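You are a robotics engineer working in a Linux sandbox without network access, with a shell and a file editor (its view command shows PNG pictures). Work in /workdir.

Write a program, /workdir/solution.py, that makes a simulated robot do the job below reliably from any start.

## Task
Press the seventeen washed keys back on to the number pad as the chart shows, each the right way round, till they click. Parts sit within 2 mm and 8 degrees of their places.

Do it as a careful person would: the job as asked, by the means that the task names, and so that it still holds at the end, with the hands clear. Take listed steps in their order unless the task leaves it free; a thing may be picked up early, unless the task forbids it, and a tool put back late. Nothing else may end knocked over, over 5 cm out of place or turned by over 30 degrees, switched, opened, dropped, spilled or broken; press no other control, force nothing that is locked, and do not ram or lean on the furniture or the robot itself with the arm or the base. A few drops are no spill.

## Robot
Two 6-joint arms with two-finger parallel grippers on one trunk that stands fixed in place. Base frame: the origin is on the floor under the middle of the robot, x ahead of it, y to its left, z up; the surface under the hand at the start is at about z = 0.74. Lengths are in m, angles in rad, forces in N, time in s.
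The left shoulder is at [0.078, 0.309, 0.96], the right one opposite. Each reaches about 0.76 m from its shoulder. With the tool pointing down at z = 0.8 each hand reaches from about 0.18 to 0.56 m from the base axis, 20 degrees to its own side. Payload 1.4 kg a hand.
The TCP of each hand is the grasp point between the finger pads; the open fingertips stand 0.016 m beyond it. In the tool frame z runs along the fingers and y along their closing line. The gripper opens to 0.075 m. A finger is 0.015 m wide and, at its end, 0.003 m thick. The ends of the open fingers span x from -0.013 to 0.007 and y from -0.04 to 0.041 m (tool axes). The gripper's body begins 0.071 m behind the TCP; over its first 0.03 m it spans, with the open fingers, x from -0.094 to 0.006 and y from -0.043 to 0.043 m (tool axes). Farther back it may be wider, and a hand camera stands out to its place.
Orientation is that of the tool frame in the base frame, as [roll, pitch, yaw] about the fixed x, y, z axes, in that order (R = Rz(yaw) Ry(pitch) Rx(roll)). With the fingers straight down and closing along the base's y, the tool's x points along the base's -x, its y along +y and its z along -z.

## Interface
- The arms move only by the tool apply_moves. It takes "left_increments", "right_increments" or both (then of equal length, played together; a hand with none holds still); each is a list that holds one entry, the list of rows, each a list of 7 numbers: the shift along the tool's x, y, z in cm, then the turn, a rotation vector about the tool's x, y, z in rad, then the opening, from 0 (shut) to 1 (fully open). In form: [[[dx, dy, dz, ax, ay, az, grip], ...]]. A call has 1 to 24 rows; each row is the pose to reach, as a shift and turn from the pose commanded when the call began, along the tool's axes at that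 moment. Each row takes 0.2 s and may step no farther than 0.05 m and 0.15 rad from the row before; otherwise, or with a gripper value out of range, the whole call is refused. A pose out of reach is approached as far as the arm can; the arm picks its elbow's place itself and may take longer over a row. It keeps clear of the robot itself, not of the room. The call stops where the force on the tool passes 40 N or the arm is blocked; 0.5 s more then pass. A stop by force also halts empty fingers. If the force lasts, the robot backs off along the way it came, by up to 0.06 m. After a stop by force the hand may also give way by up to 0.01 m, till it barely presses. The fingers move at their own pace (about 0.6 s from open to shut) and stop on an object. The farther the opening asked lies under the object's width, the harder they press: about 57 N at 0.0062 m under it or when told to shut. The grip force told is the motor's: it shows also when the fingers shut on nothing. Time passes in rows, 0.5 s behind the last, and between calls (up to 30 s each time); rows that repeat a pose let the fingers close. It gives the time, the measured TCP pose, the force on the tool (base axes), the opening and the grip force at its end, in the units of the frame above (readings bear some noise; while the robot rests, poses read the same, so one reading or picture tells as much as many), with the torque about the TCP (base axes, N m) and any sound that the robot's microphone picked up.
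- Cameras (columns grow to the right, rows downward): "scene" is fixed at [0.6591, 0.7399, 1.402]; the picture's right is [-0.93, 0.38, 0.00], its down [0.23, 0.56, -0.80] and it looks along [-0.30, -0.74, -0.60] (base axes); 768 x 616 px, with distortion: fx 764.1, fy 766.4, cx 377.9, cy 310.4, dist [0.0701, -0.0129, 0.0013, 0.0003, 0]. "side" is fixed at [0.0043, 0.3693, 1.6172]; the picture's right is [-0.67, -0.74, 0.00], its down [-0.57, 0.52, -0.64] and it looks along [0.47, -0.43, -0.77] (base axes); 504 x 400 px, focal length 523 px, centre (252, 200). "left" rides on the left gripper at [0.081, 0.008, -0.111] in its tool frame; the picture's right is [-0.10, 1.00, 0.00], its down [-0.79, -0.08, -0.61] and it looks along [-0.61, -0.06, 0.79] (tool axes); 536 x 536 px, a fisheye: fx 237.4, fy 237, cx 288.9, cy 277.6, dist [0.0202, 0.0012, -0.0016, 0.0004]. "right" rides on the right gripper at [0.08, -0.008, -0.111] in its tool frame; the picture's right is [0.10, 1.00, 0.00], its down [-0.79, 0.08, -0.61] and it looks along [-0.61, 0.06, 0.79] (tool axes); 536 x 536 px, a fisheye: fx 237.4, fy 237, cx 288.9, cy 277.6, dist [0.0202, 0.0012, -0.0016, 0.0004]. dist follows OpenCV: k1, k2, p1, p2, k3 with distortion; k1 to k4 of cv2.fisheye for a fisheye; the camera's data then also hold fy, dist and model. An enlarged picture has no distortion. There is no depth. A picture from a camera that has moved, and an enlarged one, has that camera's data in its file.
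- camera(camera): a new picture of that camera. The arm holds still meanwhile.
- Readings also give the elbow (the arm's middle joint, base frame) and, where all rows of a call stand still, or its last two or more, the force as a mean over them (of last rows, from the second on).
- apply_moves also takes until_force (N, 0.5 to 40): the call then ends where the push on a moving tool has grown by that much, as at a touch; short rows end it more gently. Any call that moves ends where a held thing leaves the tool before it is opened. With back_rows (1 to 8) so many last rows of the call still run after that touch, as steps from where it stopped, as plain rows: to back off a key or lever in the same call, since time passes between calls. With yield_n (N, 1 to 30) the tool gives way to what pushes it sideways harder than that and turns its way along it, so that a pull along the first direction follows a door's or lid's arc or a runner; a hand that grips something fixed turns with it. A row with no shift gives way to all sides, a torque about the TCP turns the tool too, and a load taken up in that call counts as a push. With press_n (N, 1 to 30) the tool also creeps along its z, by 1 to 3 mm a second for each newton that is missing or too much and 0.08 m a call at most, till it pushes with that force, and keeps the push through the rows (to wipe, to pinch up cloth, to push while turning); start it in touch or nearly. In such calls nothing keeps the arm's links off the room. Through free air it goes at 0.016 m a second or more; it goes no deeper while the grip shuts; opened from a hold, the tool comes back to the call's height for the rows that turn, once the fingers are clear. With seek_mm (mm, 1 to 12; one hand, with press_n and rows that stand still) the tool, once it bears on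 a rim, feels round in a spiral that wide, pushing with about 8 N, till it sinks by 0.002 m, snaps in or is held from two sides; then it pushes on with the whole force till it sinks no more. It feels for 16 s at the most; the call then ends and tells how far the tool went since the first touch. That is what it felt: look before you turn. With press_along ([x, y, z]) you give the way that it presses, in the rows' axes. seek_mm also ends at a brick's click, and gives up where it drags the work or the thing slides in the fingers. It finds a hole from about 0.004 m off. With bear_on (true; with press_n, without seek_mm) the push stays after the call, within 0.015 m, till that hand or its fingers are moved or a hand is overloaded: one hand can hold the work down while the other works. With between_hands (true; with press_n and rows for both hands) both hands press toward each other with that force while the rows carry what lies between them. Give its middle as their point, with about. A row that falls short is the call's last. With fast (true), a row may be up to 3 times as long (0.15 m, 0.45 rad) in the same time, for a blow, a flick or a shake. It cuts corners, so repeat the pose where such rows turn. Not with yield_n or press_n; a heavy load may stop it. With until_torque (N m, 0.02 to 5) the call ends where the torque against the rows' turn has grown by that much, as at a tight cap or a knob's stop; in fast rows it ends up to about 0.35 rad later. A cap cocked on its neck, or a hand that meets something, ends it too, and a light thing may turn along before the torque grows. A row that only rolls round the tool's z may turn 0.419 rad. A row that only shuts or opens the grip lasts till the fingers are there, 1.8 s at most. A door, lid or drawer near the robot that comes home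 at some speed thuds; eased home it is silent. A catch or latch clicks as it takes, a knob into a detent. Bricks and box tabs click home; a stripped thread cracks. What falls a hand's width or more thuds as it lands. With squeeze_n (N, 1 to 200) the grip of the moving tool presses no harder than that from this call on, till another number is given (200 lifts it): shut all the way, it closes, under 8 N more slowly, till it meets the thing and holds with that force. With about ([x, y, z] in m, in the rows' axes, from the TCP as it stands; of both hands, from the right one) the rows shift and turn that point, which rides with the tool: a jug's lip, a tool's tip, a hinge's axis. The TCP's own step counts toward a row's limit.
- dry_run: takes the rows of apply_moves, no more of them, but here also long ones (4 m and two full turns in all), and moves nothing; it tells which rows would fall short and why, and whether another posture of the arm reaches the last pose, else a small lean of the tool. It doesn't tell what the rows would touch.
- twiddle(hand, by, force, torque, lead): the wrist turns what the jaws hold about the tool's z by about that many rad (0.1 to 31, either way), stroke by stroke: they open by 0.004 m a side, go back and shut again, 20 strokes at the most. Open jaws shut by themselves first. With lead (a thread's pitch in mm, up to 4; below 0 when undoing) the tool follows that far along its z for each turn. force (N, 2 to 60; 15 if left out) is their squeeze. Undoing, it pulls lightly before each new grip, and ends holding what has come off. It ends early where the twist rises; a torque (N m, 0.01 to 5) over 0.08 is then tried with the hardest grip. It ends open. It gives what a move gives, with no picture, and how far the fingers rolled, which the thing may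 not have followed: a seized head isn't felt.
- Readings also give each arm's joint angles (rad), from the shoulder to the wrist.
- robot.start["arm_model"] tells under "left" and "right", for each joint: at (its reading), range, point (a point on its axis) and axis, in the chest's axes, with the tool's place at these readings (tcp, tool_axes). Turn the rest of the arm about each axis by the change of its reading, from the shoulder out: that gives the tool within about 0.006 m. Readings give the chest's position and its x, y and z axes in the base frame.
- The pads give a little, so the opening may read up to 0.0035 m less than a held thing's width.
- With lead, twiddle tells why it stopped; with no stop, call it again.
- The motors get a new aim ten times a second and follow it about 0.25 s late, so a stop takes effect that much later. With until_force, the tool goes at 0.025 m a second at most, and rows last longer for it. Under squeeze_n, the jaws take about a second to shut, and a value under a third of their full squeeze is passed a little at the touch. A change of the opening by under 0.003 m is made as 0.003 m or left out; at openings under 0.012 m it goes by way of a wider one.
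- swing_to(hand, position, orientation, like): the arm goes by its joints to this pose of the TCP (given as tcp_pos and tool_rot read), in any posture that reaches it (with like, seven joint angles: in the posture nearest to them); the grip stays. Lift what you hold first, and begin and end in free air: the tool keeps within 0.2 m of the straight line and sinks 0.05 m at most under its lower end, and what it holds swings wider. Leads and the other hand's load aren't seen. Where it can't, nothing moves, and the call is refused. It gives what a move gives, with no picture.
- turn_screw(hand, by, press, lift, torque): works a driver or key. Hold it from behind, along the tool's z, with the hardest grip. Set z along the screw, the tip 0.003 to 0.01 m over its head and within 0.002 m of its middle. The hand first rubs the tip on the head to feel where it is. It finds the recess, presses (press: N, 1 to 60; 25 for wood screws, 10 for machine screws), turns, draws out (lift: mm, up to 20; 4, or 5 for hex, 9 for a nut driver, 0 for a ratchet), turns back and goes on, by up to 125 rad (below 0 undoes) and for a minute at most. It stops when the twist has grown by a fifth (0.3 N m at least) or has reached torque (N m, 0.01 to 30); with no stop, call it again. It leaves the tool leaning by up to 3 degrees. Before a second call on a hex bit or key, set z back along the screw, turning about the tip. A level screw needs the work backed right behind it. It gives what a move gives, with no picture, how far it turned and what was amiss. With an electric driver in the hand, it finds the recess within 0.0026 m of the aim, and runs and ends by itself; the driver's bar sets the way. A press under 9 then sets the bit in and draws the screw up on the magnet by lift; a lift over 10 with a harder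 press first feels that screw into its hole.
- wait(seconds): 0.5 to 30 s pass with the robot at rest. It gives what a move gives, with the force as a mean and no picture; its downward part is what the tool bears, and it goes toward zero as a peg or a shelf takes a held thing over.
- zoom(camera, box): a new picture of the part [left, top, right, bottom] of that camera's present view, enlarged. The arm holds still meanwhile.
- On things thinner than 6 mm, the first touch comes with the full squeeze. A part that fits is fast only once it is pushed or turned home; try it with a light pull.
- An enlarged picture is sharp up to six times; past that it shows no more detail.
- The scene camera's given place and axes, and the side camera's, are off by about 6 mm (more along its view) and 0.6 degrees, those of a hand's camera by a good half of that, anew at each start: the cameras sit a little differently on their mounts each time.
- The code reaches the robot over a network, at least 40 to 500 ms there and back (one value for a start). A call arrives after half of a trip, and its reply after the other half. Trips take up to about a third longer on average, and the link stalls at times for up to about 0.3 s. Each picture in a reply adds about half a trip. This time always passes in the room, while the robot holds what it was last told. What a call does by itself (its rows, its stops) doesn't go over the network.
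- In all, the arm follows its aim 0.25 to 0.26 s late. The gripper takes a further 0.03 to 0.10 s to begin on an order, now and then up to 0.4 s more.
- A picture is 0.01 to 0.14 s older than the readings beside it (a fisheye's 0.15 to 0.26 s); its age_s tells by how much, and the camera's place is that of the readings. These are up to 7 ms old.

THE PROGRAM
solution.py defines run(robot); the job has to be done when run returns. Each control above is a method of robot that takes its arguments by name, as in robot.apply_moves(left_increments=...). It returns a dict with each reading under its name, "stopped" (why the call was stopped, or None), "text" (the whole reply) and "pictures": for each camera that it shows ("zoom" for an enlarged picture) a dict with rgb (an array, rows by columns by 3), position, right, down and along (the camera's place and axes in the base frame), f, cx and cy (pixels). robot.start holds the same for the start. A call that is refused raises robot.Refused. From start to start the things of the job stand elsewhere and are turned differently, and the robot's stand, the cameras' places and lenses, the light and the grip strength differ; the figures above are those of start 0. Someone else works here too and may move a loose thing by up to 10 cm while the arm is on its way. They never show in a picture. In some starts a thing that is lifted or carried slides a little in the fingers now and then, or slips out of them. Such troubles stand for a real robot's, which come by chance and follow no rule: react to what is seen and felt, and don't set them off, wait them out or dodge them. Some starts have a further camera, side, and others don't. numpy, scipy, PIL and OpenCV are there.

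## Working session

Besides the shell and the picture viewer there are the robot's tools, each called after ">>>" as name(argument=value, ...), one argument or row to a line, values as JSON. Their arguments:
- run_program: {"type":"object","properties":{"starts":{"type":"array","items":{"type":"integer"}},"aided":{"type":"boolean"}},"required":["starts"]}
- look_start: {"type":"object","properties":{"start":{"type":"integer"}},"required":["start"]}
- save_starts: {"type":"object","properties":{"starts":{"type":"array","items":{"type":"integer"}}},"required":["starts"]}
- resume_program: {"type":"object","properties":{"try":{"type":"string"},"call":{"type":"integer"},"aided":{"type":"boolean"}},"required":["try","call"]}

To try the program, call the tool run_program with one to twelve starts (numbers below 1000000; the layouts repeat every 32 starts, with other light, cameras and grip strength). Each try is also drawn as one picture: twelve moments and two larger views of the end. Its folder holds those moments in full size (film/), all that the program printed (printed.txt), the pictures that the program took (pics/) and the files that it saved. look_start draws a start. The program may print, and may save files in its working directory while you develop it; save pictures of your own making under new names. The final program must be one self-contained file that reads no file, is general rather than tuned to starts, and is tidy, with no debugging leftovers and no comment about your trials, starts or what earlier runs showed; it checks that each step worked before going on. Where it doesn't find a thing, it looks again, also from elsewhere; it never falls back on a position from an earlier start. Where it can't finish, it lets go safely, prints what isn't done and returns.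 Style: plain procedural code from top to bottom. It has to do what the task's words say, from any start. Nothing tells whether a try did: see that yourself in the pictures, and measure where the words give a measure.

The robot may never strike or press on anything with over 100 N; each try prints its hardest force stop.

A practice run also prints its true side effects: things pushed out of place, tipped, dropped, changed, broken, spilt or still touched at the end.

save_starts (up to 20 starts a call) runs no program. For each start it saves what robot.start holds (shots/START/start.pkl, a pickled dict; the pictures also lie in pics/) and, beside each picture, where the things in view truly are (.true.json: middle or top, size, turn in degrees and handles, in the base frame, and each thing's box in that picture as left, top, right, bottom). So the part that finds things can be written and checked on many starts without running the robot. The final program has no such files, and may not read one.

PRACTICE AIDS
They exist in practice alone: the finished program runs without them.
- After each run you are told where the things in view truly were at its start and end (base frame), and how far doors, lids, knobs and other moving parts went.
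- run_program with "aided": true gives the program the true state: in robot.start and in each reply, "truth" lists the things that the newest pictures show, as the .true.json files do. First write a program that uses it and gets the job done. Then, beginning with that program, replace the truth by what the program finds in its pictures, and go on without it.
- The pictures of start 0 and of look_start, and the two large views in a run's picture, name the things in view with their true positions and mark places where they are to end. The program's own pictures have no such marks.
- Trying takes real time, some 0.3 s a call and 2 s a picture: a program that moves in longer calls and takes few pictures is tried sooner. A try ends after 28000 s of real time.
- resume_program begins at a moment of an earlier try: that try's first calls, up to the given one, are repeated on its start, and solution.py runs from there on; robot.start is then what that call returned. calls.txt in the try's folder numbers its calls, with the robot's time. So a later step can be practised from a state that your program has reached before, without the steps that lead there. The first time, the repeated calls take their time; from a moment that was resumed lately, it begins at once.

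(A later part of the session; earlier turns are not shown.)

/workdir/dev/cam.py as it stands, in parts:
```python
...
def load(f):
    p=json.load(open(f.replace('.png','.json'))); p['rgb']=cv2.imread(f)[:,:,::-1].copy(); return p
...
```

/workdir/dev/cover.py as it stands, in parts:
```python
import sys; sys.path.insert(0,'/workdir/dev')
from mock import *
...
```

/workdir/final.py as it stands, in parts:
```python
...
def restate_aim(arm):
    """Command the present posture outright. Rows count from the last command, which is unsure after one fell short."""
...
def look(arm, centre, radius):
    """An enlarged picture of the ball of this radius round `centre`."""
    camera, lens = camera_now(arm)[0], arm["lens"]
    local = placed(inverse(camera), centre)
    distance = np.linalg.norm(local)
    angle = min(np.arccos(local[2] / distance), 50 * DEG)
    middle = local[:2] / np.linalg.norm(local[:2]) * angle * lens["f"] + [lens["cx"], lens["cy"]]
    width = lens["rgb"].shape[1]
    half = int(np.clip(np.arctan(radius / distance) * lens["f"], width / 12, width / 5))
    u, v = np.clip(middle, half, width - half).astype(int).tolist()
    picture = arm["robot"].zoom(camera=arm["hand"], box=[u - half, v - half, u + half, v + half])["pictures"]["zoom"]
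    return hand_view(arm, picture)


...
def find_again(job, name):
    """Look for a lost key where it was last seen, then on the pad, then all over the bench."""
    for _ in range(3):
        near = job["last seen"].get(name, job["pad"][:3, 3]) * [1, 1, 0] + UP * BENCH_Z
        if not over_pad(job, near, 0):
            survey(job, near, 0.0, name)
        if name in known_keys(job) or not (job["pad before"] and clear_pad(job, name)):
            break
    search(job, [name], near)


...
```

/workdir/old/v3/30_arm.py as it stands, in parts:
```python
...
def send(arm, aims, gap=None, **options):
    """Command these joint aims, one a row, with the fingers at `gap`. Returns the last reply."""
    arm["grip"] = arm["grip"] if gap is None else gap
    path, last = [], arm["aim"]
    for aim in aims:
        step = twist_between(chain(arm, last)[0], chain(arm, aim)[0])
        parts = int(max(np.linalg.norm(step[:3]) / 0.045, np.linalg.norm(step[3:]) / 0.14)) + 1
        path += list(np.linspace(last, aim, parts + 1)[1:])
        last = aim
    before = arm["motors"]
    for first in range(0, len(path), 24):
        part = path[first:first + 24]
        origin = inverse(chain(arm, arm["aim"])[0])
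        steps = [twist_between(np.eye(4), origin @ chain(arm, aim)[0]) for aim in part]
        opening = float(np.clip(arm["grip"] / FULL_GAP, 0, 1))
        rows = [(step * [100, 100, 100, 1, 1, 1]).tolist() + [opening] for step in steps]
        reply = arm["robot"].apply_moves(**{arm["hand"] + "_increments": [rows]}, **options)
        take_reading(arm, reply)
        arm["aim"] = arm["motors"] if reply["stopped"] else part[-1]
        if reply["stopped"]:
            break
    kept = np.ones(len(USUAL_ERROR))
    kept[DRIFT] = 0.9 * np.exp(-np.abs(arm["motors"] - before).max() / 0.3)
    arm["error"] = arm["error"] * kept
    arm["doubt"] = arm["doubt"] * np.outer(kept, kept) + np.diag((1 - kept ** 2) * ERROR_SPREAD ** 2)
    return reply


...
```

```bash
cd /workdir && python - <<'E'
import glob,json,os,numpy as np
for d in sorted(glob.glob('/workdir/runs/02[789]_*')+glob.glob('/workdir/runs/03*_*')):
    fs=sorted(glob.glob(d+'/pics/*zoom.json'),key=lambda f:int(os.path.basename(f).split('_')[0]))
    if not fs: continue
    F=[json.load(open(f)) for f in fs]
    v=np.array([x['f'] for x in F])
    L=[]
    for h in('left','right'):
        g=glob.glob(d+'/pics/*_%s.json'%h)
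        j=json.load(open(g[0])); L.append('%s f%.0f c(%.0f,%.0f) k%s'%(h[0],j['f'],j['cx'],j['cy'],j['dist'][:2]))
    print(d[14:],len(v),(v<130).sum(),((v>=130)&(v<250)).sum(),round(v.min()),L)
E
```

```text
027_start128 567 6 11 125 ['l f237 c(289,278) k[0.0202, 0.0012]', 'r f237 c(289,278) k[0.0202, 0.0012]']
027_start129 257 1 8 125 ['l f237 c(289,278) k[0.0202, 0.0012]', 'r f237 c(289,278) k[0.0202, 0.0012]']
027_start130 305 1 4 125 ['l f237 c(289,278) k[0.0202, 0.0012]', 'r f237 c(289,278) k[0.0202, 0.0012]']
027_start131 250 0 0 314 ['l f237 c(289,278) k[0.0202, 0.0012]', 'r f237 c(289,278) k[0.0202, 0.0012]']
027_start132 285 0 0 318 ['l f237 c(289,278) k[0.0202, 0.0012]', 'r f237 c(289,278) k[0.0202, 0.0012]']
027_start133 233 4 7 125 ['l f237 c(289,278) k[0.0202, 0.0012]', 'r f237 c(289,278) k[0.0202, 0.0012]']
027_start134 240 0 1 183 ['l f237 c(289,278) k[0.0202, 0.0012]', 'r f237 c(289,278) k[0.0202, 0.0012]']
027_start135 243 1 2 125 ['l f237 c(289,278) k[0.0202, 0.0012]', 'r f237 c(289,278) k[0.0202, 0.0012]']
027_start136 267 1 1 125 ['l f237 c(289,278) k[0.0202, 0.0012]', 'r f237 c(289,278) k[0.0202, 0.0012]']
027_start137 243 0 0 332 ['l f237 c(289,278) k[0.0202, 0.0012]', 'r f237 c(289,278) k[0.0202, 0.0012]']
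027_start138 254 0 0 318 ['l f237 c(289,278) k[0.0202, 0.0012]', 'r f237 c(289,278) k[0.0202, 0.0012]']
027_start140 266 1 1 125 ['l f237 c(289,278) k[0.0202, 0.0012]', 'r f237 c(289,278) k[0.0202, 0.0012]']
028_start139 261 1 9 125 ['l f237 c(289,278) k[0.0202, 0.0012]', 'r f237 c(289,278) k[0.0202, 0.0012]']
028_start141 245 0 0 318 ['l f237 c(289,278) k[0.0202, 0.0012]', 'r f237 c(289,278) k[0.0202, 0.0012]']
028_start142 250 2 6 125 ['l f237 c(289,278) k[0.0202, 0.0012]', 'r f237 c(289,278) k[0.0202, 0.0012]']
028_start143 239 2 5 125 ['l f237 c(289,278) k[0.0202, 0.0012]', 'r f237 c(289,278) k[0.0202, 0.0012]']
028_start144 265 15 2 125 ['l f237 c(289,278) k[0.0202, 0.0012]', 'r f237 c(289,278) k[0.0202, 0.0012]']
028_start145 234 0 0 323 ['l f237 c(289,278) k[0.0202, 0.0012]', 'r f237 c(289,278) k[0.0202, 0.0012]']
028_start146 279 4 3 125 ['l f237 c(289,278) k[0.0202, 0.0012]', 'r f237 c(289,278) k[0.0202, 0.0012]']
028_start147 235 0 0 312 ['l f237 c(289,278) k[0.0202, 0.0012]', 'r f237 c(289,278) k[0.0202, 0.0012]']
028_start148 260 0 0 308 ['l f237 c(289,278) k[0.0202, 0.0012]', 'r f237 c(289,278) k[0.0202, 0.0012]']
028_start149 236 2 4 125 ['l f237 c(289,278) k[0.0202, 0.0012]', 'r f237 c(289,278) k[0.0202, 0.0012]']
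028_start150 290 0 2 183 ['l f237 c(289,278) k[0.0202, 0.0012]', 'r f237 c(289,278) k[0.0202, 0.0012]']
028_start160 257 0 8 185 ['l f237 c(289,278) k[0.0202, 0.0012]', 'r f237 c(289,278) k[0.0202, 0.0012]']
029_start151 353 0 0 321 ['l f237 c(289,278) k[0.0202, 0.0012]', 'r f237 c(289,278) k[0.0202, 0.0012]']
029_start152 252 2 8 125 ['l f237 c(289,278) k[0.0202, 0.0012]', 'r f237 c(289,278) k[0.0202, 0.0012]']
029_start153 257 0 0 321 ['l f237 c(289,278) k[0.0202, 0.0012]', 'r f237 c(289,278) k[0.0202, 0.0012]']
029_start154 248 1 3 125 ['l f237 c(289,278) k[0.0202, 0.0012]', 'r f237 c(289,278) k[0.0202, 0.0012]']
029_start155 259 0 0 317 ['l f237 c(289,278) k[0.0202, 0.0012]', 'r f237 c(289,278) k[0.0202, 0.0012]']
029_start156 256 1 0 125 ['l f237 c(289,278) k[0.0202, 0.0012]', 'r f237 c(289,278) k[0.0202, 0.0012]']
029_start157 258 0 1 183 ['l f237 c(289,278) k[0.0202, 0.0012]', 'r f237 c(289,278) k[0.0202, 0.0012]']
029_start158 278 0 1 185 ['l f237 c(289,278) k[0.0202, 0.0012]', 'r f237 c(289,278) k[0.0202, 0.0012]']
029_start159 242 0 1 183 ['l f237 c(289,278) k[0.0202, 0.0012]', 'r f237 c(289,278) k[0.0202, 0.0012]']
029_start161 261 0 0 316 ['l f237 c(289,278) k[0.0202, 0.0012]', 'r f237 c(289,278) k[0.0202, 0.0012]']
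029_start164 280 1 2 125 ['l f237 c(289,278) k[0.0202, 0.0012]', 'r f237 c(289,278) k[0.0202, 0.0012]']
029_start165 232 0 2 183 ['l f237 c(289,278) k[0.0202, 0.0012]', 'r f237 c(289,278) k[0.0202, 0.0012]']
030_start162 268 12 5 125 ['l f237 c(289,278) k[0.0202, 0.0012]', 'r f237 c(289,278) k[0.0202, 0.0012]']
030_start163 252 7 5 125 ['l f237 c(289,278) k[0.0202, 0.0012]', 'r f237 c(289,278) k[0.0202, 0.0012]']
030_start166 237 1 1 125 ['l f237 c(289,278) k[0.0202, 0.0012]', 'r f237 c(289,278) k[0.0202, 0.0012]']
030_start167 235 0 1 184 ['l f237 c(289,278) k[0.0202, 0.0012]', 'r f237 c(289,278) k[0.0202, 0.0012]']
030_start168 242 1 0 125 ['l f237 c(289,278) k[0.0202, 0.0012]', 'r f237 c(289,278) k[0.0202, 0.0012]']
030_start169 246 0 0 313 ['l f237 c(289,278) k[0.0202, 0.0012]', 'r f237 c(289,278) k[0.0202, 0.0012]']
030_start170 305 0 0 315 ['l f237 c(289,278) k[0.0202, 0.0012]', 'r f237 c(289,278) k[0.0202, 0.0012]']
030_start171 252 0 0 317 ['l f237 c(289,278) k[0.0202, 0.0012]', 'r f237 c(289,278) k[0.0202, 0.0012]']
030_start172 272 4 4 125 ['l f237 c(289,278) k[0.0202, 0.0012]', 'r f237 c(289,278) k[0.0202, 0.0012]']
030_start173 242 0 0 309 ['l f237 c(289,278) k[0.0202, 0.0012]', 'r f237 c(289,278) k[0.0202, 0.0012]']
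030_start174 277 1 1 125 ['l f237 c(289,278) k[0.0202, 0.0012]', 'r f237 c(289,278) k[0.0202, 0.0012]']
030_start175 236 0 0 309 ['l f237 c(289,278) k[0.0202, 0.0012]', 'r f237 c(289,278) k[0.0202, 0.0012]']
031_start176 234 1 4 125 ['l f237 c(289,278) k[0.0202, 0.0012]', 'r f237 c(289,278) k[0.0202, 0.0012]']
031_start177 238 0 0 313 ['l f237 c(289,278) k[0.0202, 0.0012]', 'r f237 c(289,278) k[0.0202, 0.0012]']
031_start178 261 0 0 316 ['l f237 c(289,278) k[0.0202, 0.0012]', 'r f237 c(289,278) k[0.0202, 0.0012]']
031_start179 247 0 0 324 ['l f237 c(289,278) k[0.0202, 0.0012]', 'r f237 c(289,278) k[0.0202, 0.0012]']
031_start180 249 0 0 323 ['l f237 c(289,278) k[0.0202, 0.0012]', 'r f237 c(289,278) k[0.0202, 0.0012]']
031_start181 241 14 4 125 ['l f237 c(289,278) k[0.0202, 0.0012]', 'r f237 c(289,278) k[0.0202, 0.0012]']
031_start182 255 0 2 183 ['l f237 c(289,278) k[0.0202, 0.0012]', 'r f237 c(289,278) k[0.0202, 0.0012]']
031_start183 255 0 0 316 ['l f237 c(289,278) k[0.0202, 0.0012]', 'r f237 c(289,278) k[0.0202, 0.0012]']
031_start184 252 0 5 184 ['l f237 c(289,278) k[0.0202, 0.0012]', 'r f237 c(289,278) k[0.0202, 0.0012]']
031_start185 250 0 0 325 ['l f237 c(289,278) k[0.0202, 0.0012]', 'r f237 c(289,278) k[0.0202, 0.0012]']
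031_start186 277 0 0 317 ['l f237 c(289,278) k[0.0202, 0.0012]', 'r f237 c(289,278) k[0.0202, 0.0012]']
031_start187 262 0 0 310 ['l f237 c(289,278) k[0.0202, 0.0012]', 'r f237 c(289,278) k[0.0202, 0.0012]']
```

```bash
cd /workdir && cp solution.py old/final_v7.py && cat > solution.py <<'E'
def run(robot):
    for u, v, half in [(289,107,107),(289,120,107),(289,140,107),(330,107,107),(360,107,107),(390,107,107),(420,107,107),(250,107,107),(220,107,107),(190,107,107),(160,107,107),
                       (289,95,95),(330,95,95),(360,95,95),(390,95,95),(250,95,95),(220,95,95),(190,95,95),(289,80,80),(360,80,80),(220,80,80),
                       (270,107,107),(280,107,107),(300,107,107),(310,107,107),(270,110,107),(270,113,107),(270,100,100),(270,103,100),(270,106,100)]:
        p = robot.zoom(camera="right", box=[u-half, v-half, u+half, v+half])
        z = p["pictures"]["zoom"]
        print(u, v, half, round(z["f"]), round(z["cx"]), round(z["cy"]), z["rgb"].shape)
    print(p["text"][-400:])
E
```

```text
(no output)
```

>>> run_program(
  starts=[181],
  aided=true,
)

```text
start 181: the program ran to its end; ended at 7 s after 30 calls; force stops 0; side effects: none; picture: runs/032_start181/film.png
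truly, at the start (base frame, m): blue key middle [0.492, -0.231, 0.747], turned -107.0 degrees; grey key middle [0.486, 0.122, 0.747], turned -48.0 degrees; grey key middle [0.409, 0.091, 0.747], turned -99.0 degrees; grey key middle [0.46, -0.013, 0.747], turned -48.0 degrees; white key middle [0.438, -0.317, 0.747], turned -81.0 degrees; white key middle [0.557, 0.004, 0.747], turned -98.0 degrees; white key middle [0.654, -0.379, 0.747], turned -47.0 degrees; grey key middle [0.502, 0.171, 0.747], turned -100.0 degrees; white key middle [0.603, -0.363, 0.747], turned -122.0 degrees; white key middle [0.576, 0.195, 0.747], turned -101.0 degrees; white key middle [0.594, -0.062, 0.747], turned -50.0 degrees; white key middle [0.369, -0.406, 0.747], turned -98.0 degrees; white key middle [0.556, -0.292, 0.747], turned -96.0 degrees; white key middle [0.394, -0.218, 0.747], turned -51.0 degrees; orange key middle [0.497, -0.419, 0.747], turned -116.0 degrees; white key middle [0.566, -0.241, 0.747], turned -23.0 degrees
truly, at the end (base frame, m): blue key middle [0.492, -0.231, 0.747], turned -107.0 degrees; grey key middle [0.486, 0.122, 0.747], turned -48.0 degrees; grey key middle [0.409, 0.091, 0.747], turned -99.0 degrees; grey key middle [0.46, -0.013, 0.747], turned -48.0 degrees; white key middle [0.438, -0.317, 0.747], turned -81.0 degrees; white key middle [0.557, 0.004, 0.747], turned -98.0 degrees; white key middle [0.654, -0.379, 0.747], turned -47.0 degrees; grey key middle [0.502, 0.171, 0.747], turned -100.0 degrees; white key middle [0.603, -0.363, 0.747], turned -122.0 degrees; white key middle [0.576, 0.195, 0.747], turned -101.0 degrees; white key middle [0.594, -0.062, 0.747], turned -50.0 degrees; white key middle [0.369, -0.406, 0.747],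 turned -98.0 degrees; white key middle [0.556, -0.292, 0.747], turned -96.0 degrees; white key middle [0.394, -0.218, 0.747], turned -51.0 degrees; orange key middle [0.497, -0.419, 0.747], turned -116.0 degrees; white key middle [0.566, -0.241, 0.747], turned -23.0 degrees
289 107 107 125 268 268 (536, 536, 3)
289 120 107 125 268 268 (536, 536, 3)
289 140 107 321 268 578 (536, 536, 3)
330 107 107 125 268 268 (536, 536, 3)
360 107 107 125 268 268 (536, 536, 3)
390 107 107 126 265 271 (536, 536, 3)
420 107 107 263 -28 563 (536, 536, 3)
250 107 107 125 268 268 (536, 536, 3)
220 107 107 125 268 268 (536, 536, 3)
190 107 107 125 268 268 (536, 536, 3)
160 107 107 262 561 561 (536, 536, 3)
289 95 95 125 268 268 (536, 536, 3)
330 95 95 125 268 268 (536, 536, 3)
360 95 95 125 268 268 (536, 536, 3)
390 95 95 253 -7 543 (536, 536, 3)
250 95 95 125 268 268 (536, 536, 3)
220 95 95 125 268 268 (536, 536, 3)
190 95 95 252 540 540 (536, 536, 3)
289 80 80 125 268 268 (536, 536, 3)
360 80 80 125 268 268 (536, 536, 3)
220 80 80 125 268 268 (536, 536, 3)
270 107 107 125 268 268 (536, 536, 3)
280 107 107 125 268 268 (536, 536, 3)
300 107 107 125 268 268 (536, 536, 3)
310 107 107 125 268 268 (536, 536, 3)
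270 110 107 125 268 268 (536, 536, 3)
270 113 107 125 268 268 (536, 536, 3)
270 100 100 125 268 268 (536, 536, 3)
270 103 100 125 268 268 (536, 536, 3)
270 106 100 125 268 268 (536, 536, 3)
0.53 times; it has an f, cx and cy of its own
```

```bash
cd /workdir && cp old/final_v7.py solution.py && cat runs/032_start181/printed.txt | tail -40
```

```text
289 107 107 125 268 268 (536, 536, 3)
289 120 107 125 268 268 (536, 536, 3)
289 140 107 321 268 578 (536, 536, 3)
330 107 107 125 268 268 (536, 536, 3)
360 107 107 125 268 268 (536, 536, 3)
390 107 107 126 265 271 (536, 536, 3)
420 107 107 263 -28 563 (536, 536, 3)
250 107 107 125 268 268 (536, 536, 3)
220 107 107 125 268 268 (536, 536, 3)
190 107 107 125 268 268 (536, 536, 3)
160 107 107 262 561 561 (536, 536, 3)
289 95 95 125 268 268 (536, 536, 3)
330 95 95 125 268 268 (536, 536, 3)
360 95 95 125 268 268 (536, 536, 3)
390 95 95 253 -7 543 (536, 536, 3)
250 95 95 125 268 268 (536, 536, 3)
220 95 95 125 268 268 (536, 536, 3)
190 95 95 252 540 540 (536, 536, 3)
289 80 80 125 268 268 (536, 536, 3)
360 80 80 125 268 268 (536, 536, 3)
220 80 80 125 268 268 (536, 536, 3)
270 107 107 125 268 268 (536, 536, 3)
280 107 107 125 268 268 (536, 536, 3)
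300 107 107 125 268 268 (536, 536, 3)
310 107 107 125 268 268 (536, 536, 3)
270 110 107 125 268 268 (536, 536, 3)
270 113 107 125 268 268 (536, 536, 3)
270 100 100 125 268 268 (536, 536, 3)
270 103 100 125 268 268 (536, 536, 3)
270 106 100 125 268 268 (536, 536, 3)
0.53 times; it has an f, cx and cy of its own
```

```bash
cd /workdir && python - <<'E'
import glob,json,os,numpy as np
R=[]
for d in sorted(glob.glob('/workdir/runs/03[01]_*')):
    for f in glob.glob(d+'/pics/*zoom.json'):
        j=json.load(open(f)); R.append((j['f'],j['cx'],j['cy'],f[14:]))
R.sort()
print([r for r in R if 130<r[0]<300][::4])
print([r[:3] for r in R if 300<r[0]<316][::8])
F=np.array([r[0] for r in R]); print(np.histogram(F,[0,130,300,315,321,330,340,360,400,500,800,2000]))
E
grep -n "view_from(\|view_of_pad(" solution.py
```

```text
[(181.8, 389.6, 389.6, '030_start162/pics/213_zoom.json'), (182.4, 390.9, 390.9, '031_start176/pics/564_zoom.json'), (182.6, 391.6, 391.6, '030_start163/pics/721_zoom.json'), (182.8, 143.9, 391.8, '031_start182/pics/651_zoom.json'), (183.4, 142.6, 393.1, '030_start172/pics/887_zoom.json'), (184.1, 394.7, 394.7, '031_start184/pics/819_zoom.json'), (184.7, 396.0, 396.0, '031_start181/pics/346_zoom.json'), (184.8, 396.1, 396.1, '031_start181/pics/457_zoom.json')]
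[(308.6, 258.7, 581.2), (309.6, 273.4, 581.3), (310.4, 270.5, 581.5), (311.1, 267.6, 581.5), (312.0, 282.1, 579.0), (312.8, 264.6, 580.5), (312.9, 270.5, 580.5), (314.4, 252.9, 578.0), (314.6, 273.5, 579.3), (315.4, 279.4, 578.1)]
(array([  41,   32,   67,   74,  134,   84,  127,  421,  312,  639, 4154]), array([   0,  130,  300,  315,  321,  330,  340,  360,  400,  500,  800,
       2000]))
1241:def view_from(job, arm, point, distance, radius, swing=0.0, least_lean=15):
1271:        view = view_from(job, arm, point, 0.33, 0.14)
1274:            view = view_from(job, arm, point_under(view, np.median(spots, axis=0), BENCH_Z + STEM_Z), 0.22, 0.09)
1287:        view = view_from(job, arm, middle, distance, 0.07 if good else 0.11, swing)
1337:    view = view_from(job, arm, point, 0.31, 0.135, swing)
1602:def view_of_pad(job, arm, radius, swing=0.0):
1603:    return view_from(job, arm, placed(job["pad"], UP * STEM_TOP), 0.2, radius, swing, least_lean=35)
1613:        view = view_of_pad(job, arm, 0.068, swing)
1627:    view = view_of_pad(job, arm, 0.1) if len(known_keys(job)) == len(CHART) else None
1637:        view = None if name in job["seated"] else view_of_pad(job, viewer, 0.1)
```

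```bash
cd /workdir && cmp solution.py old/final_v7.py && echo "solution.py is the tidy v7" && python - <<'E'
import sys; sys.path.insert(0,'/workdir/dev')
p='/workdir/src/40_vision.py'
s=open(p).read()
a="    u, v = np.clip(middle, half, width - half).astype(int).tolist()\n"
b="    u, v = np.clip(middle, 1.35 * half, width - 1.35 * half).astype(int).tolist()\n"
c='"""An enlarged picture of the ball of this radius round `centre`."""'
d='"""An enlarged picture of the ball of this radius round `centre`, kept off the rim of the fisheye\'s view."""'
assert s.count(a)==1 and s.count(c)==1
open(p,'w').write(s.replace(a,b).replace(c,d))
E
python dev/final.py && diff final.py old/final_v7.py
cat > dev/searches.py <<'E'
"""From a tidy run's picture files: wide looks at the bench after the first survey, i.e. searches for a lost key."""
import sys,glob,json,os,numpy as np
for d in sorted(glob.glob('/workdir/runs/%s_*'%sys.argv[1])):
    fs=sorted(glob.glob(d+'/pics/*zoom.json'),key=lambda f:int(os.path.basename(f).split('_')[0]))
    J=[json.load(open(f)) for f in fs]; N=[int(os.path.basename(f).split('_')[0]) for f in fs]
    z=np.array([j['position'][2] for j in J]); F=np.array([j['f'] for j in J])
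    wide=np.nonzero((F<350)&(z>0.97))[0]
    groups=np.split(wide,np.nonzero(np.diff(np.array(N)[wide])>24)[0]+1)
    print(d[14:],len(J),[(N[g[0]],len(g)) for g in groups])
E
python dev/searches.py 031
```

```text
solution.py is the tidy v7
unused top ['run']
1820 lines
544c544
<     """An enlarged picture of the ball of this radius round `centre`, kept off the rim of the fisheye's view."""
---
>     """An enlarged picture of the ball of this radius round `centre`."""
552c552
<     u, v = np.clip(middle, 1.35 * half, width - 1.35 * half).astype(int).tolist()
---
>     u, v = np.clip(middle, half, width - half).astype(int).tolist()Traceback (most recent call last):
  File "/workdir/dev/searches.py", line 9, in <module>
    print(d[14:],len(J),[(N[g[0]],len(g)) for g in groups])
                            ~^^^
IndexError: index 0 is out of bounds for axis 0 with size 0
```

```bash
cd /workdir
python - <<'E'
import glob,json,os,numpy as np
d='/workdir/runs/031_start186'
fs=sorted(glob.glob(d+'/pics/*zoom.json'),key=lambda f:int(os.path.basename(f).split('_')[0]))
for f in fs:
    j=json.load(open(f))
    if j['f']<380: print(os.path.basename(f).split('_')[0],round(j['f']),j['position'],end=' | ')
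E
```

```text
060 345 [0.3837, 0.1412, 1.0317] | 066 342 [0.4632, 0.1604, 0.9748] | 071 376 [0.3792, -0.2934, 1.0259] | 082 341 [0.4332, -0.0914, 0.9227] | 162 352 [0.4327, -0.0912, 0.9198] | 269 341 [0.4331, -0.09, 0.9197] | 340 317 [0.4344, -0.088, 0.9229] | 459 339 [0.4363, -0.0925, 0.9211] | 516 334 [0.4338, -0.0903, 0.9226] | 543 341 [0.4332, -0.0904, 0.9214] | 587 333 [0.4343, -0.0906, 0.9219] | 643 330 [0.4328, -0.0892, 0.9227] | 686 331 [0.4344, -0.0899, 0.9233] | 759 337 [0.4331, -0.0901, 0.9215] | 827 324 [0.4339, -0.0892, 0.9249] | 885 333 [0.4343, -0.0914, 0.9236] | 917 322 [0.4349, -0.0894, 0.9236] | 961 329 [0.4348, -0.0901, 0.9227] | 1004 335 [0.4329, -0.0903, 0.9224] | 1056 332 [0.4345, -0.0892, 0.9223] | 1086 329 [0.433, -0.0895, 0.9246] | 1133 348 [0.4335, -0.09, 0.9197] | 
```

```bash
cd /workdir && sed -i 's/(F<350)&(z>0.97)/(F<560)\&(z>0.955)/' dev/searches.py && python dev/searches.py 031 && python dev/searches.py 030 && python dev/story.py 030 2>&1 | cut -c1-220 | head -60
```

```text
031_start176 234 [(4, 15)]
031_start177 238 [(4, 21), (493, 1)]
031_start178 261 [(4, 24), (200, 1)]
031_start179 247 [(4, 25)]
031_start180 249 [(4, 25), (291, 1)]
031_start181 241 [(4, 14), (134, 1)]
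031_start182 255 [(5, 27)]
031_start183 255 [(4, 26), (564, 1)]
031_start184 252 [(5, 20), (326, 1)]
031_start185 250 [(4, 23)]
031_start186 277 [(4, 12), (117, 1)]
031_start187 262 [(4, 21)]
030_start162 268 [(4, 41)]
030_start163 252 [(4, 26)]
030_start166 237 [(5, 24), (561, 1)]
030_start167 235 [(4, 21)]
030_start168 242 [(4, 24)]
030_start169 246 [(4, 25), (598, 1)]
030_start170 305 [(4, 25), (304, 4), (343, 15), (881, 1)]
030_start171 252 [(4, 34)]
030_start172 272 [(5, 14)]
030_start173 242 [(4, 33)]
030_start174 277 [(4, 23)]
030_start175 236 [(4, 25)]
162 Num / xr x -r - 7 8 9 4 5r 5 6 aside@182 6 +r + 1 2 3 0 Del Enter
163 Num / x -r - 7 8r 8 9 4 5r 5 6r 6 +r + 1 2 3 0r 0 Del Enter
166 Num / x -r - 7 8 9 4r 4 5 6 +r + unseen@163 +r + 1 2 3 0 Del Enter
167 Num / xr x - aside@89 - 7 8 9 4 5r 5 6 +r + 1 2 3 0 Del Enter
168 Num / xr x aside@83 x -r - 7r 7 8 9 4 5 6 +r + 1 2r 2 3 0 Del Enter
169 Num / x -r - 7 8 9r 9 4 5r 5 6 +r + unseen@168 + 1 2 3 0 Del Enterr Enter
170 Num / x aside@86 x - SLIP aside@99 chg104- -(t106) chg115- - 7 8r 8 9 4r 4 5r 5 6 aside@207 6 +r + 1 2 3 aside@258 SLIP 3 0 Delr Del Enter
171 Num / x -r - 7 8 9 4 5r 5 6 +r + 1 2 3 0 Del Enter
172 unseen@50 Numr Num / xr x - aside@95 - 7r 7 8 9r 9 aside@141 9 4r 4 5 6 + 1r 1 2r 2 3 0r 0 Del Enterr Enter
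173 Num / x -r - 7 8 9r 9 4 5 6 +r + 1 2 3 0 Del Enter
174 Num aside@69 Num / xr x -r - aside@113 - SLIP aside@122 P- 7 aside@130 7 8 aside@147 8 9 4r 4 5 6 +r + 1 2 3 0 Del Enter
175 Num / x -r - 7 8 9 4 5 6 +r + 1 2 3 0 Del Enter
```

```bash
cd /workdir && sed -n 330,545p final.py; grep -n "SLIP" dev/story.py
```

```text
        noise = np.diag(1 + miss ** 2 / 2 * (step > 1))
        gain = np.linalg.solve(slope @ doubt @ slope.T + noise, slope @ doubt).T
        arm["error"] = before + gain @ (miss + slope @ (arm["error"] - before))
    doubt = doubt - gain @ slope @ doubt
    arm["doubt"] = (doubt + doubt.T) / 2


def bearing(arm, point):
    return np.arctan2(point[1] - arm["foot"][1], point[0] - arm["foot"][0])


def joints_near(arm, goal, angles=None, margin=0.04):
    """Joint angles near these that truly bring the tool to `goal`; short of that, its place counts before its turn."""
    low, high = arm["limits"][0] + margin, arm["limits"][1] - margin
    weights = np.repeat([1, 0.05], 3)
    rearmost = min(placed(goal, HAND_POINTS)[:, 0].min(), goal[0, 3] - 0.045)
    goal = shifted(goal, [max(TRUNK_FRONT - rearmost, 0), 0, 0])
    if angles is None:
        angles = np.array([bearing(arm, goal[:3, 3]) * arm["axes"][0][2], 0.8, 1.5, 0.4, np.pi / 2, 0.0])
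    for _ in range(20):
        tool, jacobian = true_tool(arm, angles)
        miss, slopes = twist_between(tool, goal) * weights, jacobian * weights[:, None]
        for _ in range(2):
            step = np.linalg.solve(slopes.T @ slopes + 1e-6 * np.eye(6), slopes.T @ miss)
            slopes = slopes * np.where(step < 0, angles > low, angles < high)
        angles = np.clip(angles + step / max(1, np.abs(step).max() / 0.6), low, high)
        if np.abs(step).max() < 0.002:
            break
    return angles


def joints_for(arm, goal, margin):
    """Joint angles that truly bring the tool to `goal`, or None if that is out of reach or too near the trunk."""
    angles = joints_near(arm, goal, margin=margin)
    return angles if np.abs(twist_between(true_tool(arm, angles)[0], goal)).max() < 2e-4 else None


# ---------------------------------------------------------------- moving

def restate_aim(arm):
    """Command the present posture outright. Rows count from the last command, which is unsure after one fell short."""
    posture = np.zeros(7)
    posture[JOINTS] = np.clip(arm["motors"], arm["limits"][0] + 0.03, arm["limits"][1] - 0.03)
    tool = chain(arm, posture[JOINTS])[0]
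    turn = Rotation.from_matrix(tool[:3, :3]).as_euler("xyz")
    try:
        take_reading(arm, arm["robot"].swing_to(hand=arm["hand"], position=tool[:3, 3].tolist(),
                                                orientation=turn.tolist(), like=posture.tolist()))
        arm.update(aim=posture[JOINTS], unsure=False)
    except arm["robot"].Refused:
        arm["unsure"] = True


def send(arm, aims, gap=None, **options):
    """Command these joint aims, one a row, with the fingers at `gap`. Tells whether all rows ran."""
    arm["grip"] = arm["grip"] if gap is None else gap
    path, last = [], arm["aim"]
    for aim in aims:
        step = twist_between(chain(arm, last)[0], chain(arm, aim)[0])
        parts = int(max(np.linalg.norm(step[:3]) / 0.045, np.linalg.norm(step[3:]) / 0.14)) + 1
        path += list(np.linspace(last, aim, parts + 1)[1:])
        last = aim
    before = arm["motors"]
    for first in range(0, len(path), 24):
        part = path[first:first + 24]
        origin = inverse(chain(arm, arm["aim"])[0])
        steps = [twist_between(np.eye(4), origin @ chain(arm, aim)[0]) for aim in part]
        opening = float(np.clip(arm["grip"] / FULL_GAP, 0, 1))
        rows = [(step * [100, 100, 100, 1, 1, 1]).tolist() + [opening] for step in steps]
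        reply = arm["robot"].apply_moves(**{arm["hand"] + "_increments": [rows]}, **options)
        take_reading(arm, reply)
        fell_short = "out of reach" in reply["text"]
        whole = not (fell_short or reply["stopped"])
        arm["aim"] = arm["motors"] if reply["stopped"] else part[-1]
        if fell_short or arm["unsure"]:
            restate_aim(arm)
        if not whole:
            break
    kept = np.ones(len(USUAL_ERROR))
    kept[DRIFT] = 0.9 * np.exp(-np.abs(arm["motors"] - before).max() / 0.3)
    arm["error"] = arm["error"] * kept
    arm["doubt"] = arm["doubt"] * np.outer(kept, kept) + np.diag((1 - kept ** 2) * ERROR_SPREAD ** 2)
    return whole


def follow(arm, path, gap=None):
    """Move the joints along `path`, with each command leading its joint by what friction takes, then relax."""
    start = joints_now(arm)
    turned_at, way, aims = start, np.zeros(6), []
    for angles in path:
        moving = (np.abs(angles - turned_at) > 0.002) | ((angles - turned_at) * way > 0)
        way = np.where(moving, np.sign(angles - turned_at), way)
        turned_at = np.where(moving, angles, turned_at)
        aims.append(angles + lead_for(arm, way, angles))
    whole = send(arm, aims + [aims[-1]] * 2 + [path[-1] + lead_for(arm, 0.35, path[-1])], gap)
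    if whole:
        short = np.clip(path[-1] - joints_now(arm), -0.008, 0.008) * (np.abs(path[-1] - start) > 0.008)
        arm["lead"] += 0.3 * short * np.array([way < 0, way > 0])
        arm["lead"] = np.clip(arm["lead"], USUAL_LEAD - 0.025, USUAL_LEAD + 0.025)
    return whole


def lead_for(arm, way, angles=None):
    """How far the command leads the joints to move them this way. The shoulder's friction grows with the reach."""
    low, high = arm["lead"]
    lead = (high + low) / 2 + way * (high - low) / 2
    lead[SHOULDER] *= 0.3 - 1.65 * chain(arm, arm["motors"] if angles is None else angles)[1][2, SHOULDER]
    return lead


def go(arm, *goals, stride=0.035, gap=None):
    """Move the tool through these poses on straight lines, slowing at the end of each. Tells whether it could."""
    path, tool = [joints_now(arm)], tool_now(arm)
    for goal in goals:
        twist = twist_between(tool, goal)
        rows = int(1.5 * max(np.linalg.norm(twist[:3]) / stride, np.linalg.norm(twist[3:]) / 0.12)) + 2
        for share in np.sin(np.linspace(0, np.pi / 2, rows + 1)[1:]):
            path.append(joints_near(arm, nudged(tool, twist * share), path[-1]))
        tool = goal
    return follow(arm, path[1:], gap)


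def lift(arm, height):
    return go(arm, shifted(tool_now(arm), UP * height), stride=height / 3)


def set_gap(arm, gap, **options):
    return send(arm, [arm["aim"]] * 2, gap, **options)


def ramp(arm, aim, rows):
    return send(arm, list(np.linspace(arm["aim"], aim, rows + 1)[1:]) + [aim] * 3)


def point_jacobian(arm, offset):
    """Where the point at `offset` in the tool frame is, and how it moves with the joints."""
    tool, jacobian = true_tool(arm)
    return placed(tool, offset), (twist_carrier(tool[:3, :3] @ offset) @ jacobian)[:3]


def trim_turns(slopes, miss):
    """Turns of as few joints as will take out most of this miss."""
    for joints in TRIM_CHOICES:
        turns = np.zeros(6)
        turns[joints] = np.linalg.lstsq(slopes[:, joints], miss, rcond=None)[0]
        at_odds = np.linalg.norm(slopes * turns, axis=0).max() > 5 * np.linalg.norm(miss)
        if np.linalg.norm(miss - slopes @ turns) < 0.65 and not at_odds:
            break
    return turns / max(1, np.abs(turns).max() / 0.02)


def trim(arm, offset, target, gauge):
    """Tap the joints along until a point of the tool is at `target`, that is, `gauge @ miss` is shorter than 1.

    Tells whether it got there, and from so near that no new look is needed.
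    """
    first_miss = np.linalg.norm(gauge @ (target - point_jacobian(arm, offset)[0]))
    for _ in range(16):
        point, jacobian = point_jacobian(arm, offset)
        miss = gauge @ (target - point)
        if np.linalg.norm(miss) < 1:
            return first_miss < 3
        if np.linalg.norm(miss) > first_miss + 6:
            break
        turns = trim_turns(gauge @ jacobian, miss)
        start, way = joints_now(arm), np.sign(turns)
        braced = start + lead_for(arm, 0.7 * way + 0.35 * (way == 0))
        push = TAP_GAIN * turns + np.where(way < 0, *arm["tap"]) * abs(way)
        peak = start + lead_for(arm, way + 0.35 * (way == 0)) + push
        if not send(arm, [braced, peak, braced + turns, start + turns + lead_for(arm, 0.35)]):
            break
        moved = joints_now(arm) - start
        stuck = moved * way < np.minimum(0.0006, abs(turns) / 2)
        more = way * np.where(stuck, 0.002, np.clip(0.4 * (turns - moved) * way, -0.012, 0.004))
        arm["tap"] = np.clip(arm["tap"] + more * np.array([way < 0, way > 0]), -0.028, 0.028)
    return False


def line_up(arm, offset, target, tolerance):
    """Trim a point of the tool to a little over `target`, on the slanting way by which the shoulder will lower it."""
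    way = point_jacobian(arm, offset)[1][:, SHOULDER]
    way = way / way[2]
    gauge = np.vstack([(np.eye(3) - np.outer(way, UP))[:2] / tolerance, UP / (5 * MM)])
    return trim(arm, offset, target + 4 * MM * way, gauge)


def lower(arm, offset, height):
    """Let the shoulder alone bring a point of the tool down to `height`, or to a light touch on the way."""
    point, jacobian = point_jacobian(arm, offset)
    first, last = arm["aim"].copy(), arm["aim"].copy()
    first[SHOULDER] = joints_now(arm)[SHOULDER] + lead_for(arm, 1)[SHOULDER]
    last[SHOULDER] = first[SHOULDER] + (height - point[2]) / jacobian[2, SHOULDER] + 0.012
    send(arm, list(np.linspace(first, last, 7)) + [last] * 3)


def bear_down(arm, offset, forces):
    """Push straight down with a point of the tool, harder each time until it clicks. Tells whether it did."""
    at_ease = joints_now(arm) + lead_for(arm, 0)
    per_newton = -point_jacobian(arm, offset)[1][2] / STIFFNESS
    for force in forces:
        whole = ramp(arm, at_ease + per_newton * force, 6)
        if clicked(arm) or not whole:
            break
    ramp(arm, at_ease + per_newton, 4)
    return clicked(arm)


def clicked(arm):
    return "snap" in arm["heard"] or "click" in arm["heard"]


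# ---------------------------------------------------------------- pictures

def look(arm, centre, radius):
    """An enlarged picture of the ball of this radius round `centre`, kept off the rim of the fisheye's view."""
    camera, lens = camera_now(arm)[0], arm["lens"]
18:        elif w[0]=='>>' and 'blocked' not in l: out.append('SLIP' if 'left the tool' in l else 'FORCE' if 'force' in l else l.strip()[:30])
```

```bash
cd /workdir && cat runs/0{28,29,30}_*/dbg.txt | grep '>>' | sed 's/[0-9.]\+/N/g' | cut -c1-200 | sort | uniq -c | sort -rn | head; grep -n 'fell_short = ' -B4 -A6 src/30_arm.py
```

```text
      4    >> STOP stopped in row N (right hand): the held thing left the tool; the commanded pose is now the measured one
      4    >> STOP stopped in row N (left hand): the arm was blocked; the commanded pose is now the measured one
      3    >> STOP stopped in row N (right hand): the arm was blocked; the commanded pose is now the measured one
      3    >> STOP stopped in row N (left hand): the held thing left the tool; the commanded pose is now the measured one
      1    >> left hand out of reach, approached as far as the arm can row N (row N: the arm is stretched; short by N m and N rad)
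185-        opening = float(np.clip(arm["grip"] / FULL_GAP, 0, 1))
186-        rows = [(step * [100, 100, 100, 1, 1, 1]).tolist() + [opening] for step in steps]
187-        reply = arm["robot"].apply_moves(**{arm["hand"] + "_increments": [rows]}, **options)
188-        take_reading(arm, reply)
189:        fell_short = "out of reach" in reply["text"]
190-        whole = not (fell_short or reply["stopped"])
191-        arm["aim"] = arm["motors"] if reply["stopped"] else part[-1]
192-        if fell_short or arm["unsure"]:
193-            restate_aim(arm)
194-        if not whole:
195-            break
```

```bash
cd /workdir && python - <<'E'
p='/workdir/src/30_arm.py'
s=open(p).read()
a='''        if fell_short or arm["unsure"]:
            restate_aim(arm)
'''
b='''        if reply["stopped"]:
            print("A move was cut short:", reply["stopped"])
'''+a
assert s.count(a)==1
open(p,'w').write(s.replace(a,b))
p='/workdir/src/70_handle.py'
s=open(p).read()
a='''    """Look for a lost key where it was last seen, then on the pad, then all over the bench."""
'''
assert s.count(a)==1
open(p,'w').write(s.replace(a,a+'''    print(f"The {name} key is not where it was expected; looking for it.")
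'''))
E
python dev/final.py && diff old/final_v7.py final.py; cp final.py solution.py && python -m py_compile solution.py && cp -r src old/v8 && cp final.py old/final_v8.py
```

```text
unused top ['run']
1823 lines
403a404,405
>         if reply["stopped"]:
>             print("A move was cut short:", reply["stopped"])
544c546
<     """An enlarged picture of the ball of this radius round `centre`."""
---
>     """An enlarged picture of the ball of this radius round `centre`, kept off the rim of the fisheye's view."""
552c554
<     u, v = np.clip(middle, half, width - half).astype(int).tolist()
---
>     u, v = np.clip(middle, 1.35 * half, width - 1.35 * half).astype(int).tolist()
1672a1675
>     print(f"The {name} key is not where it was expected; looking for it.")
```

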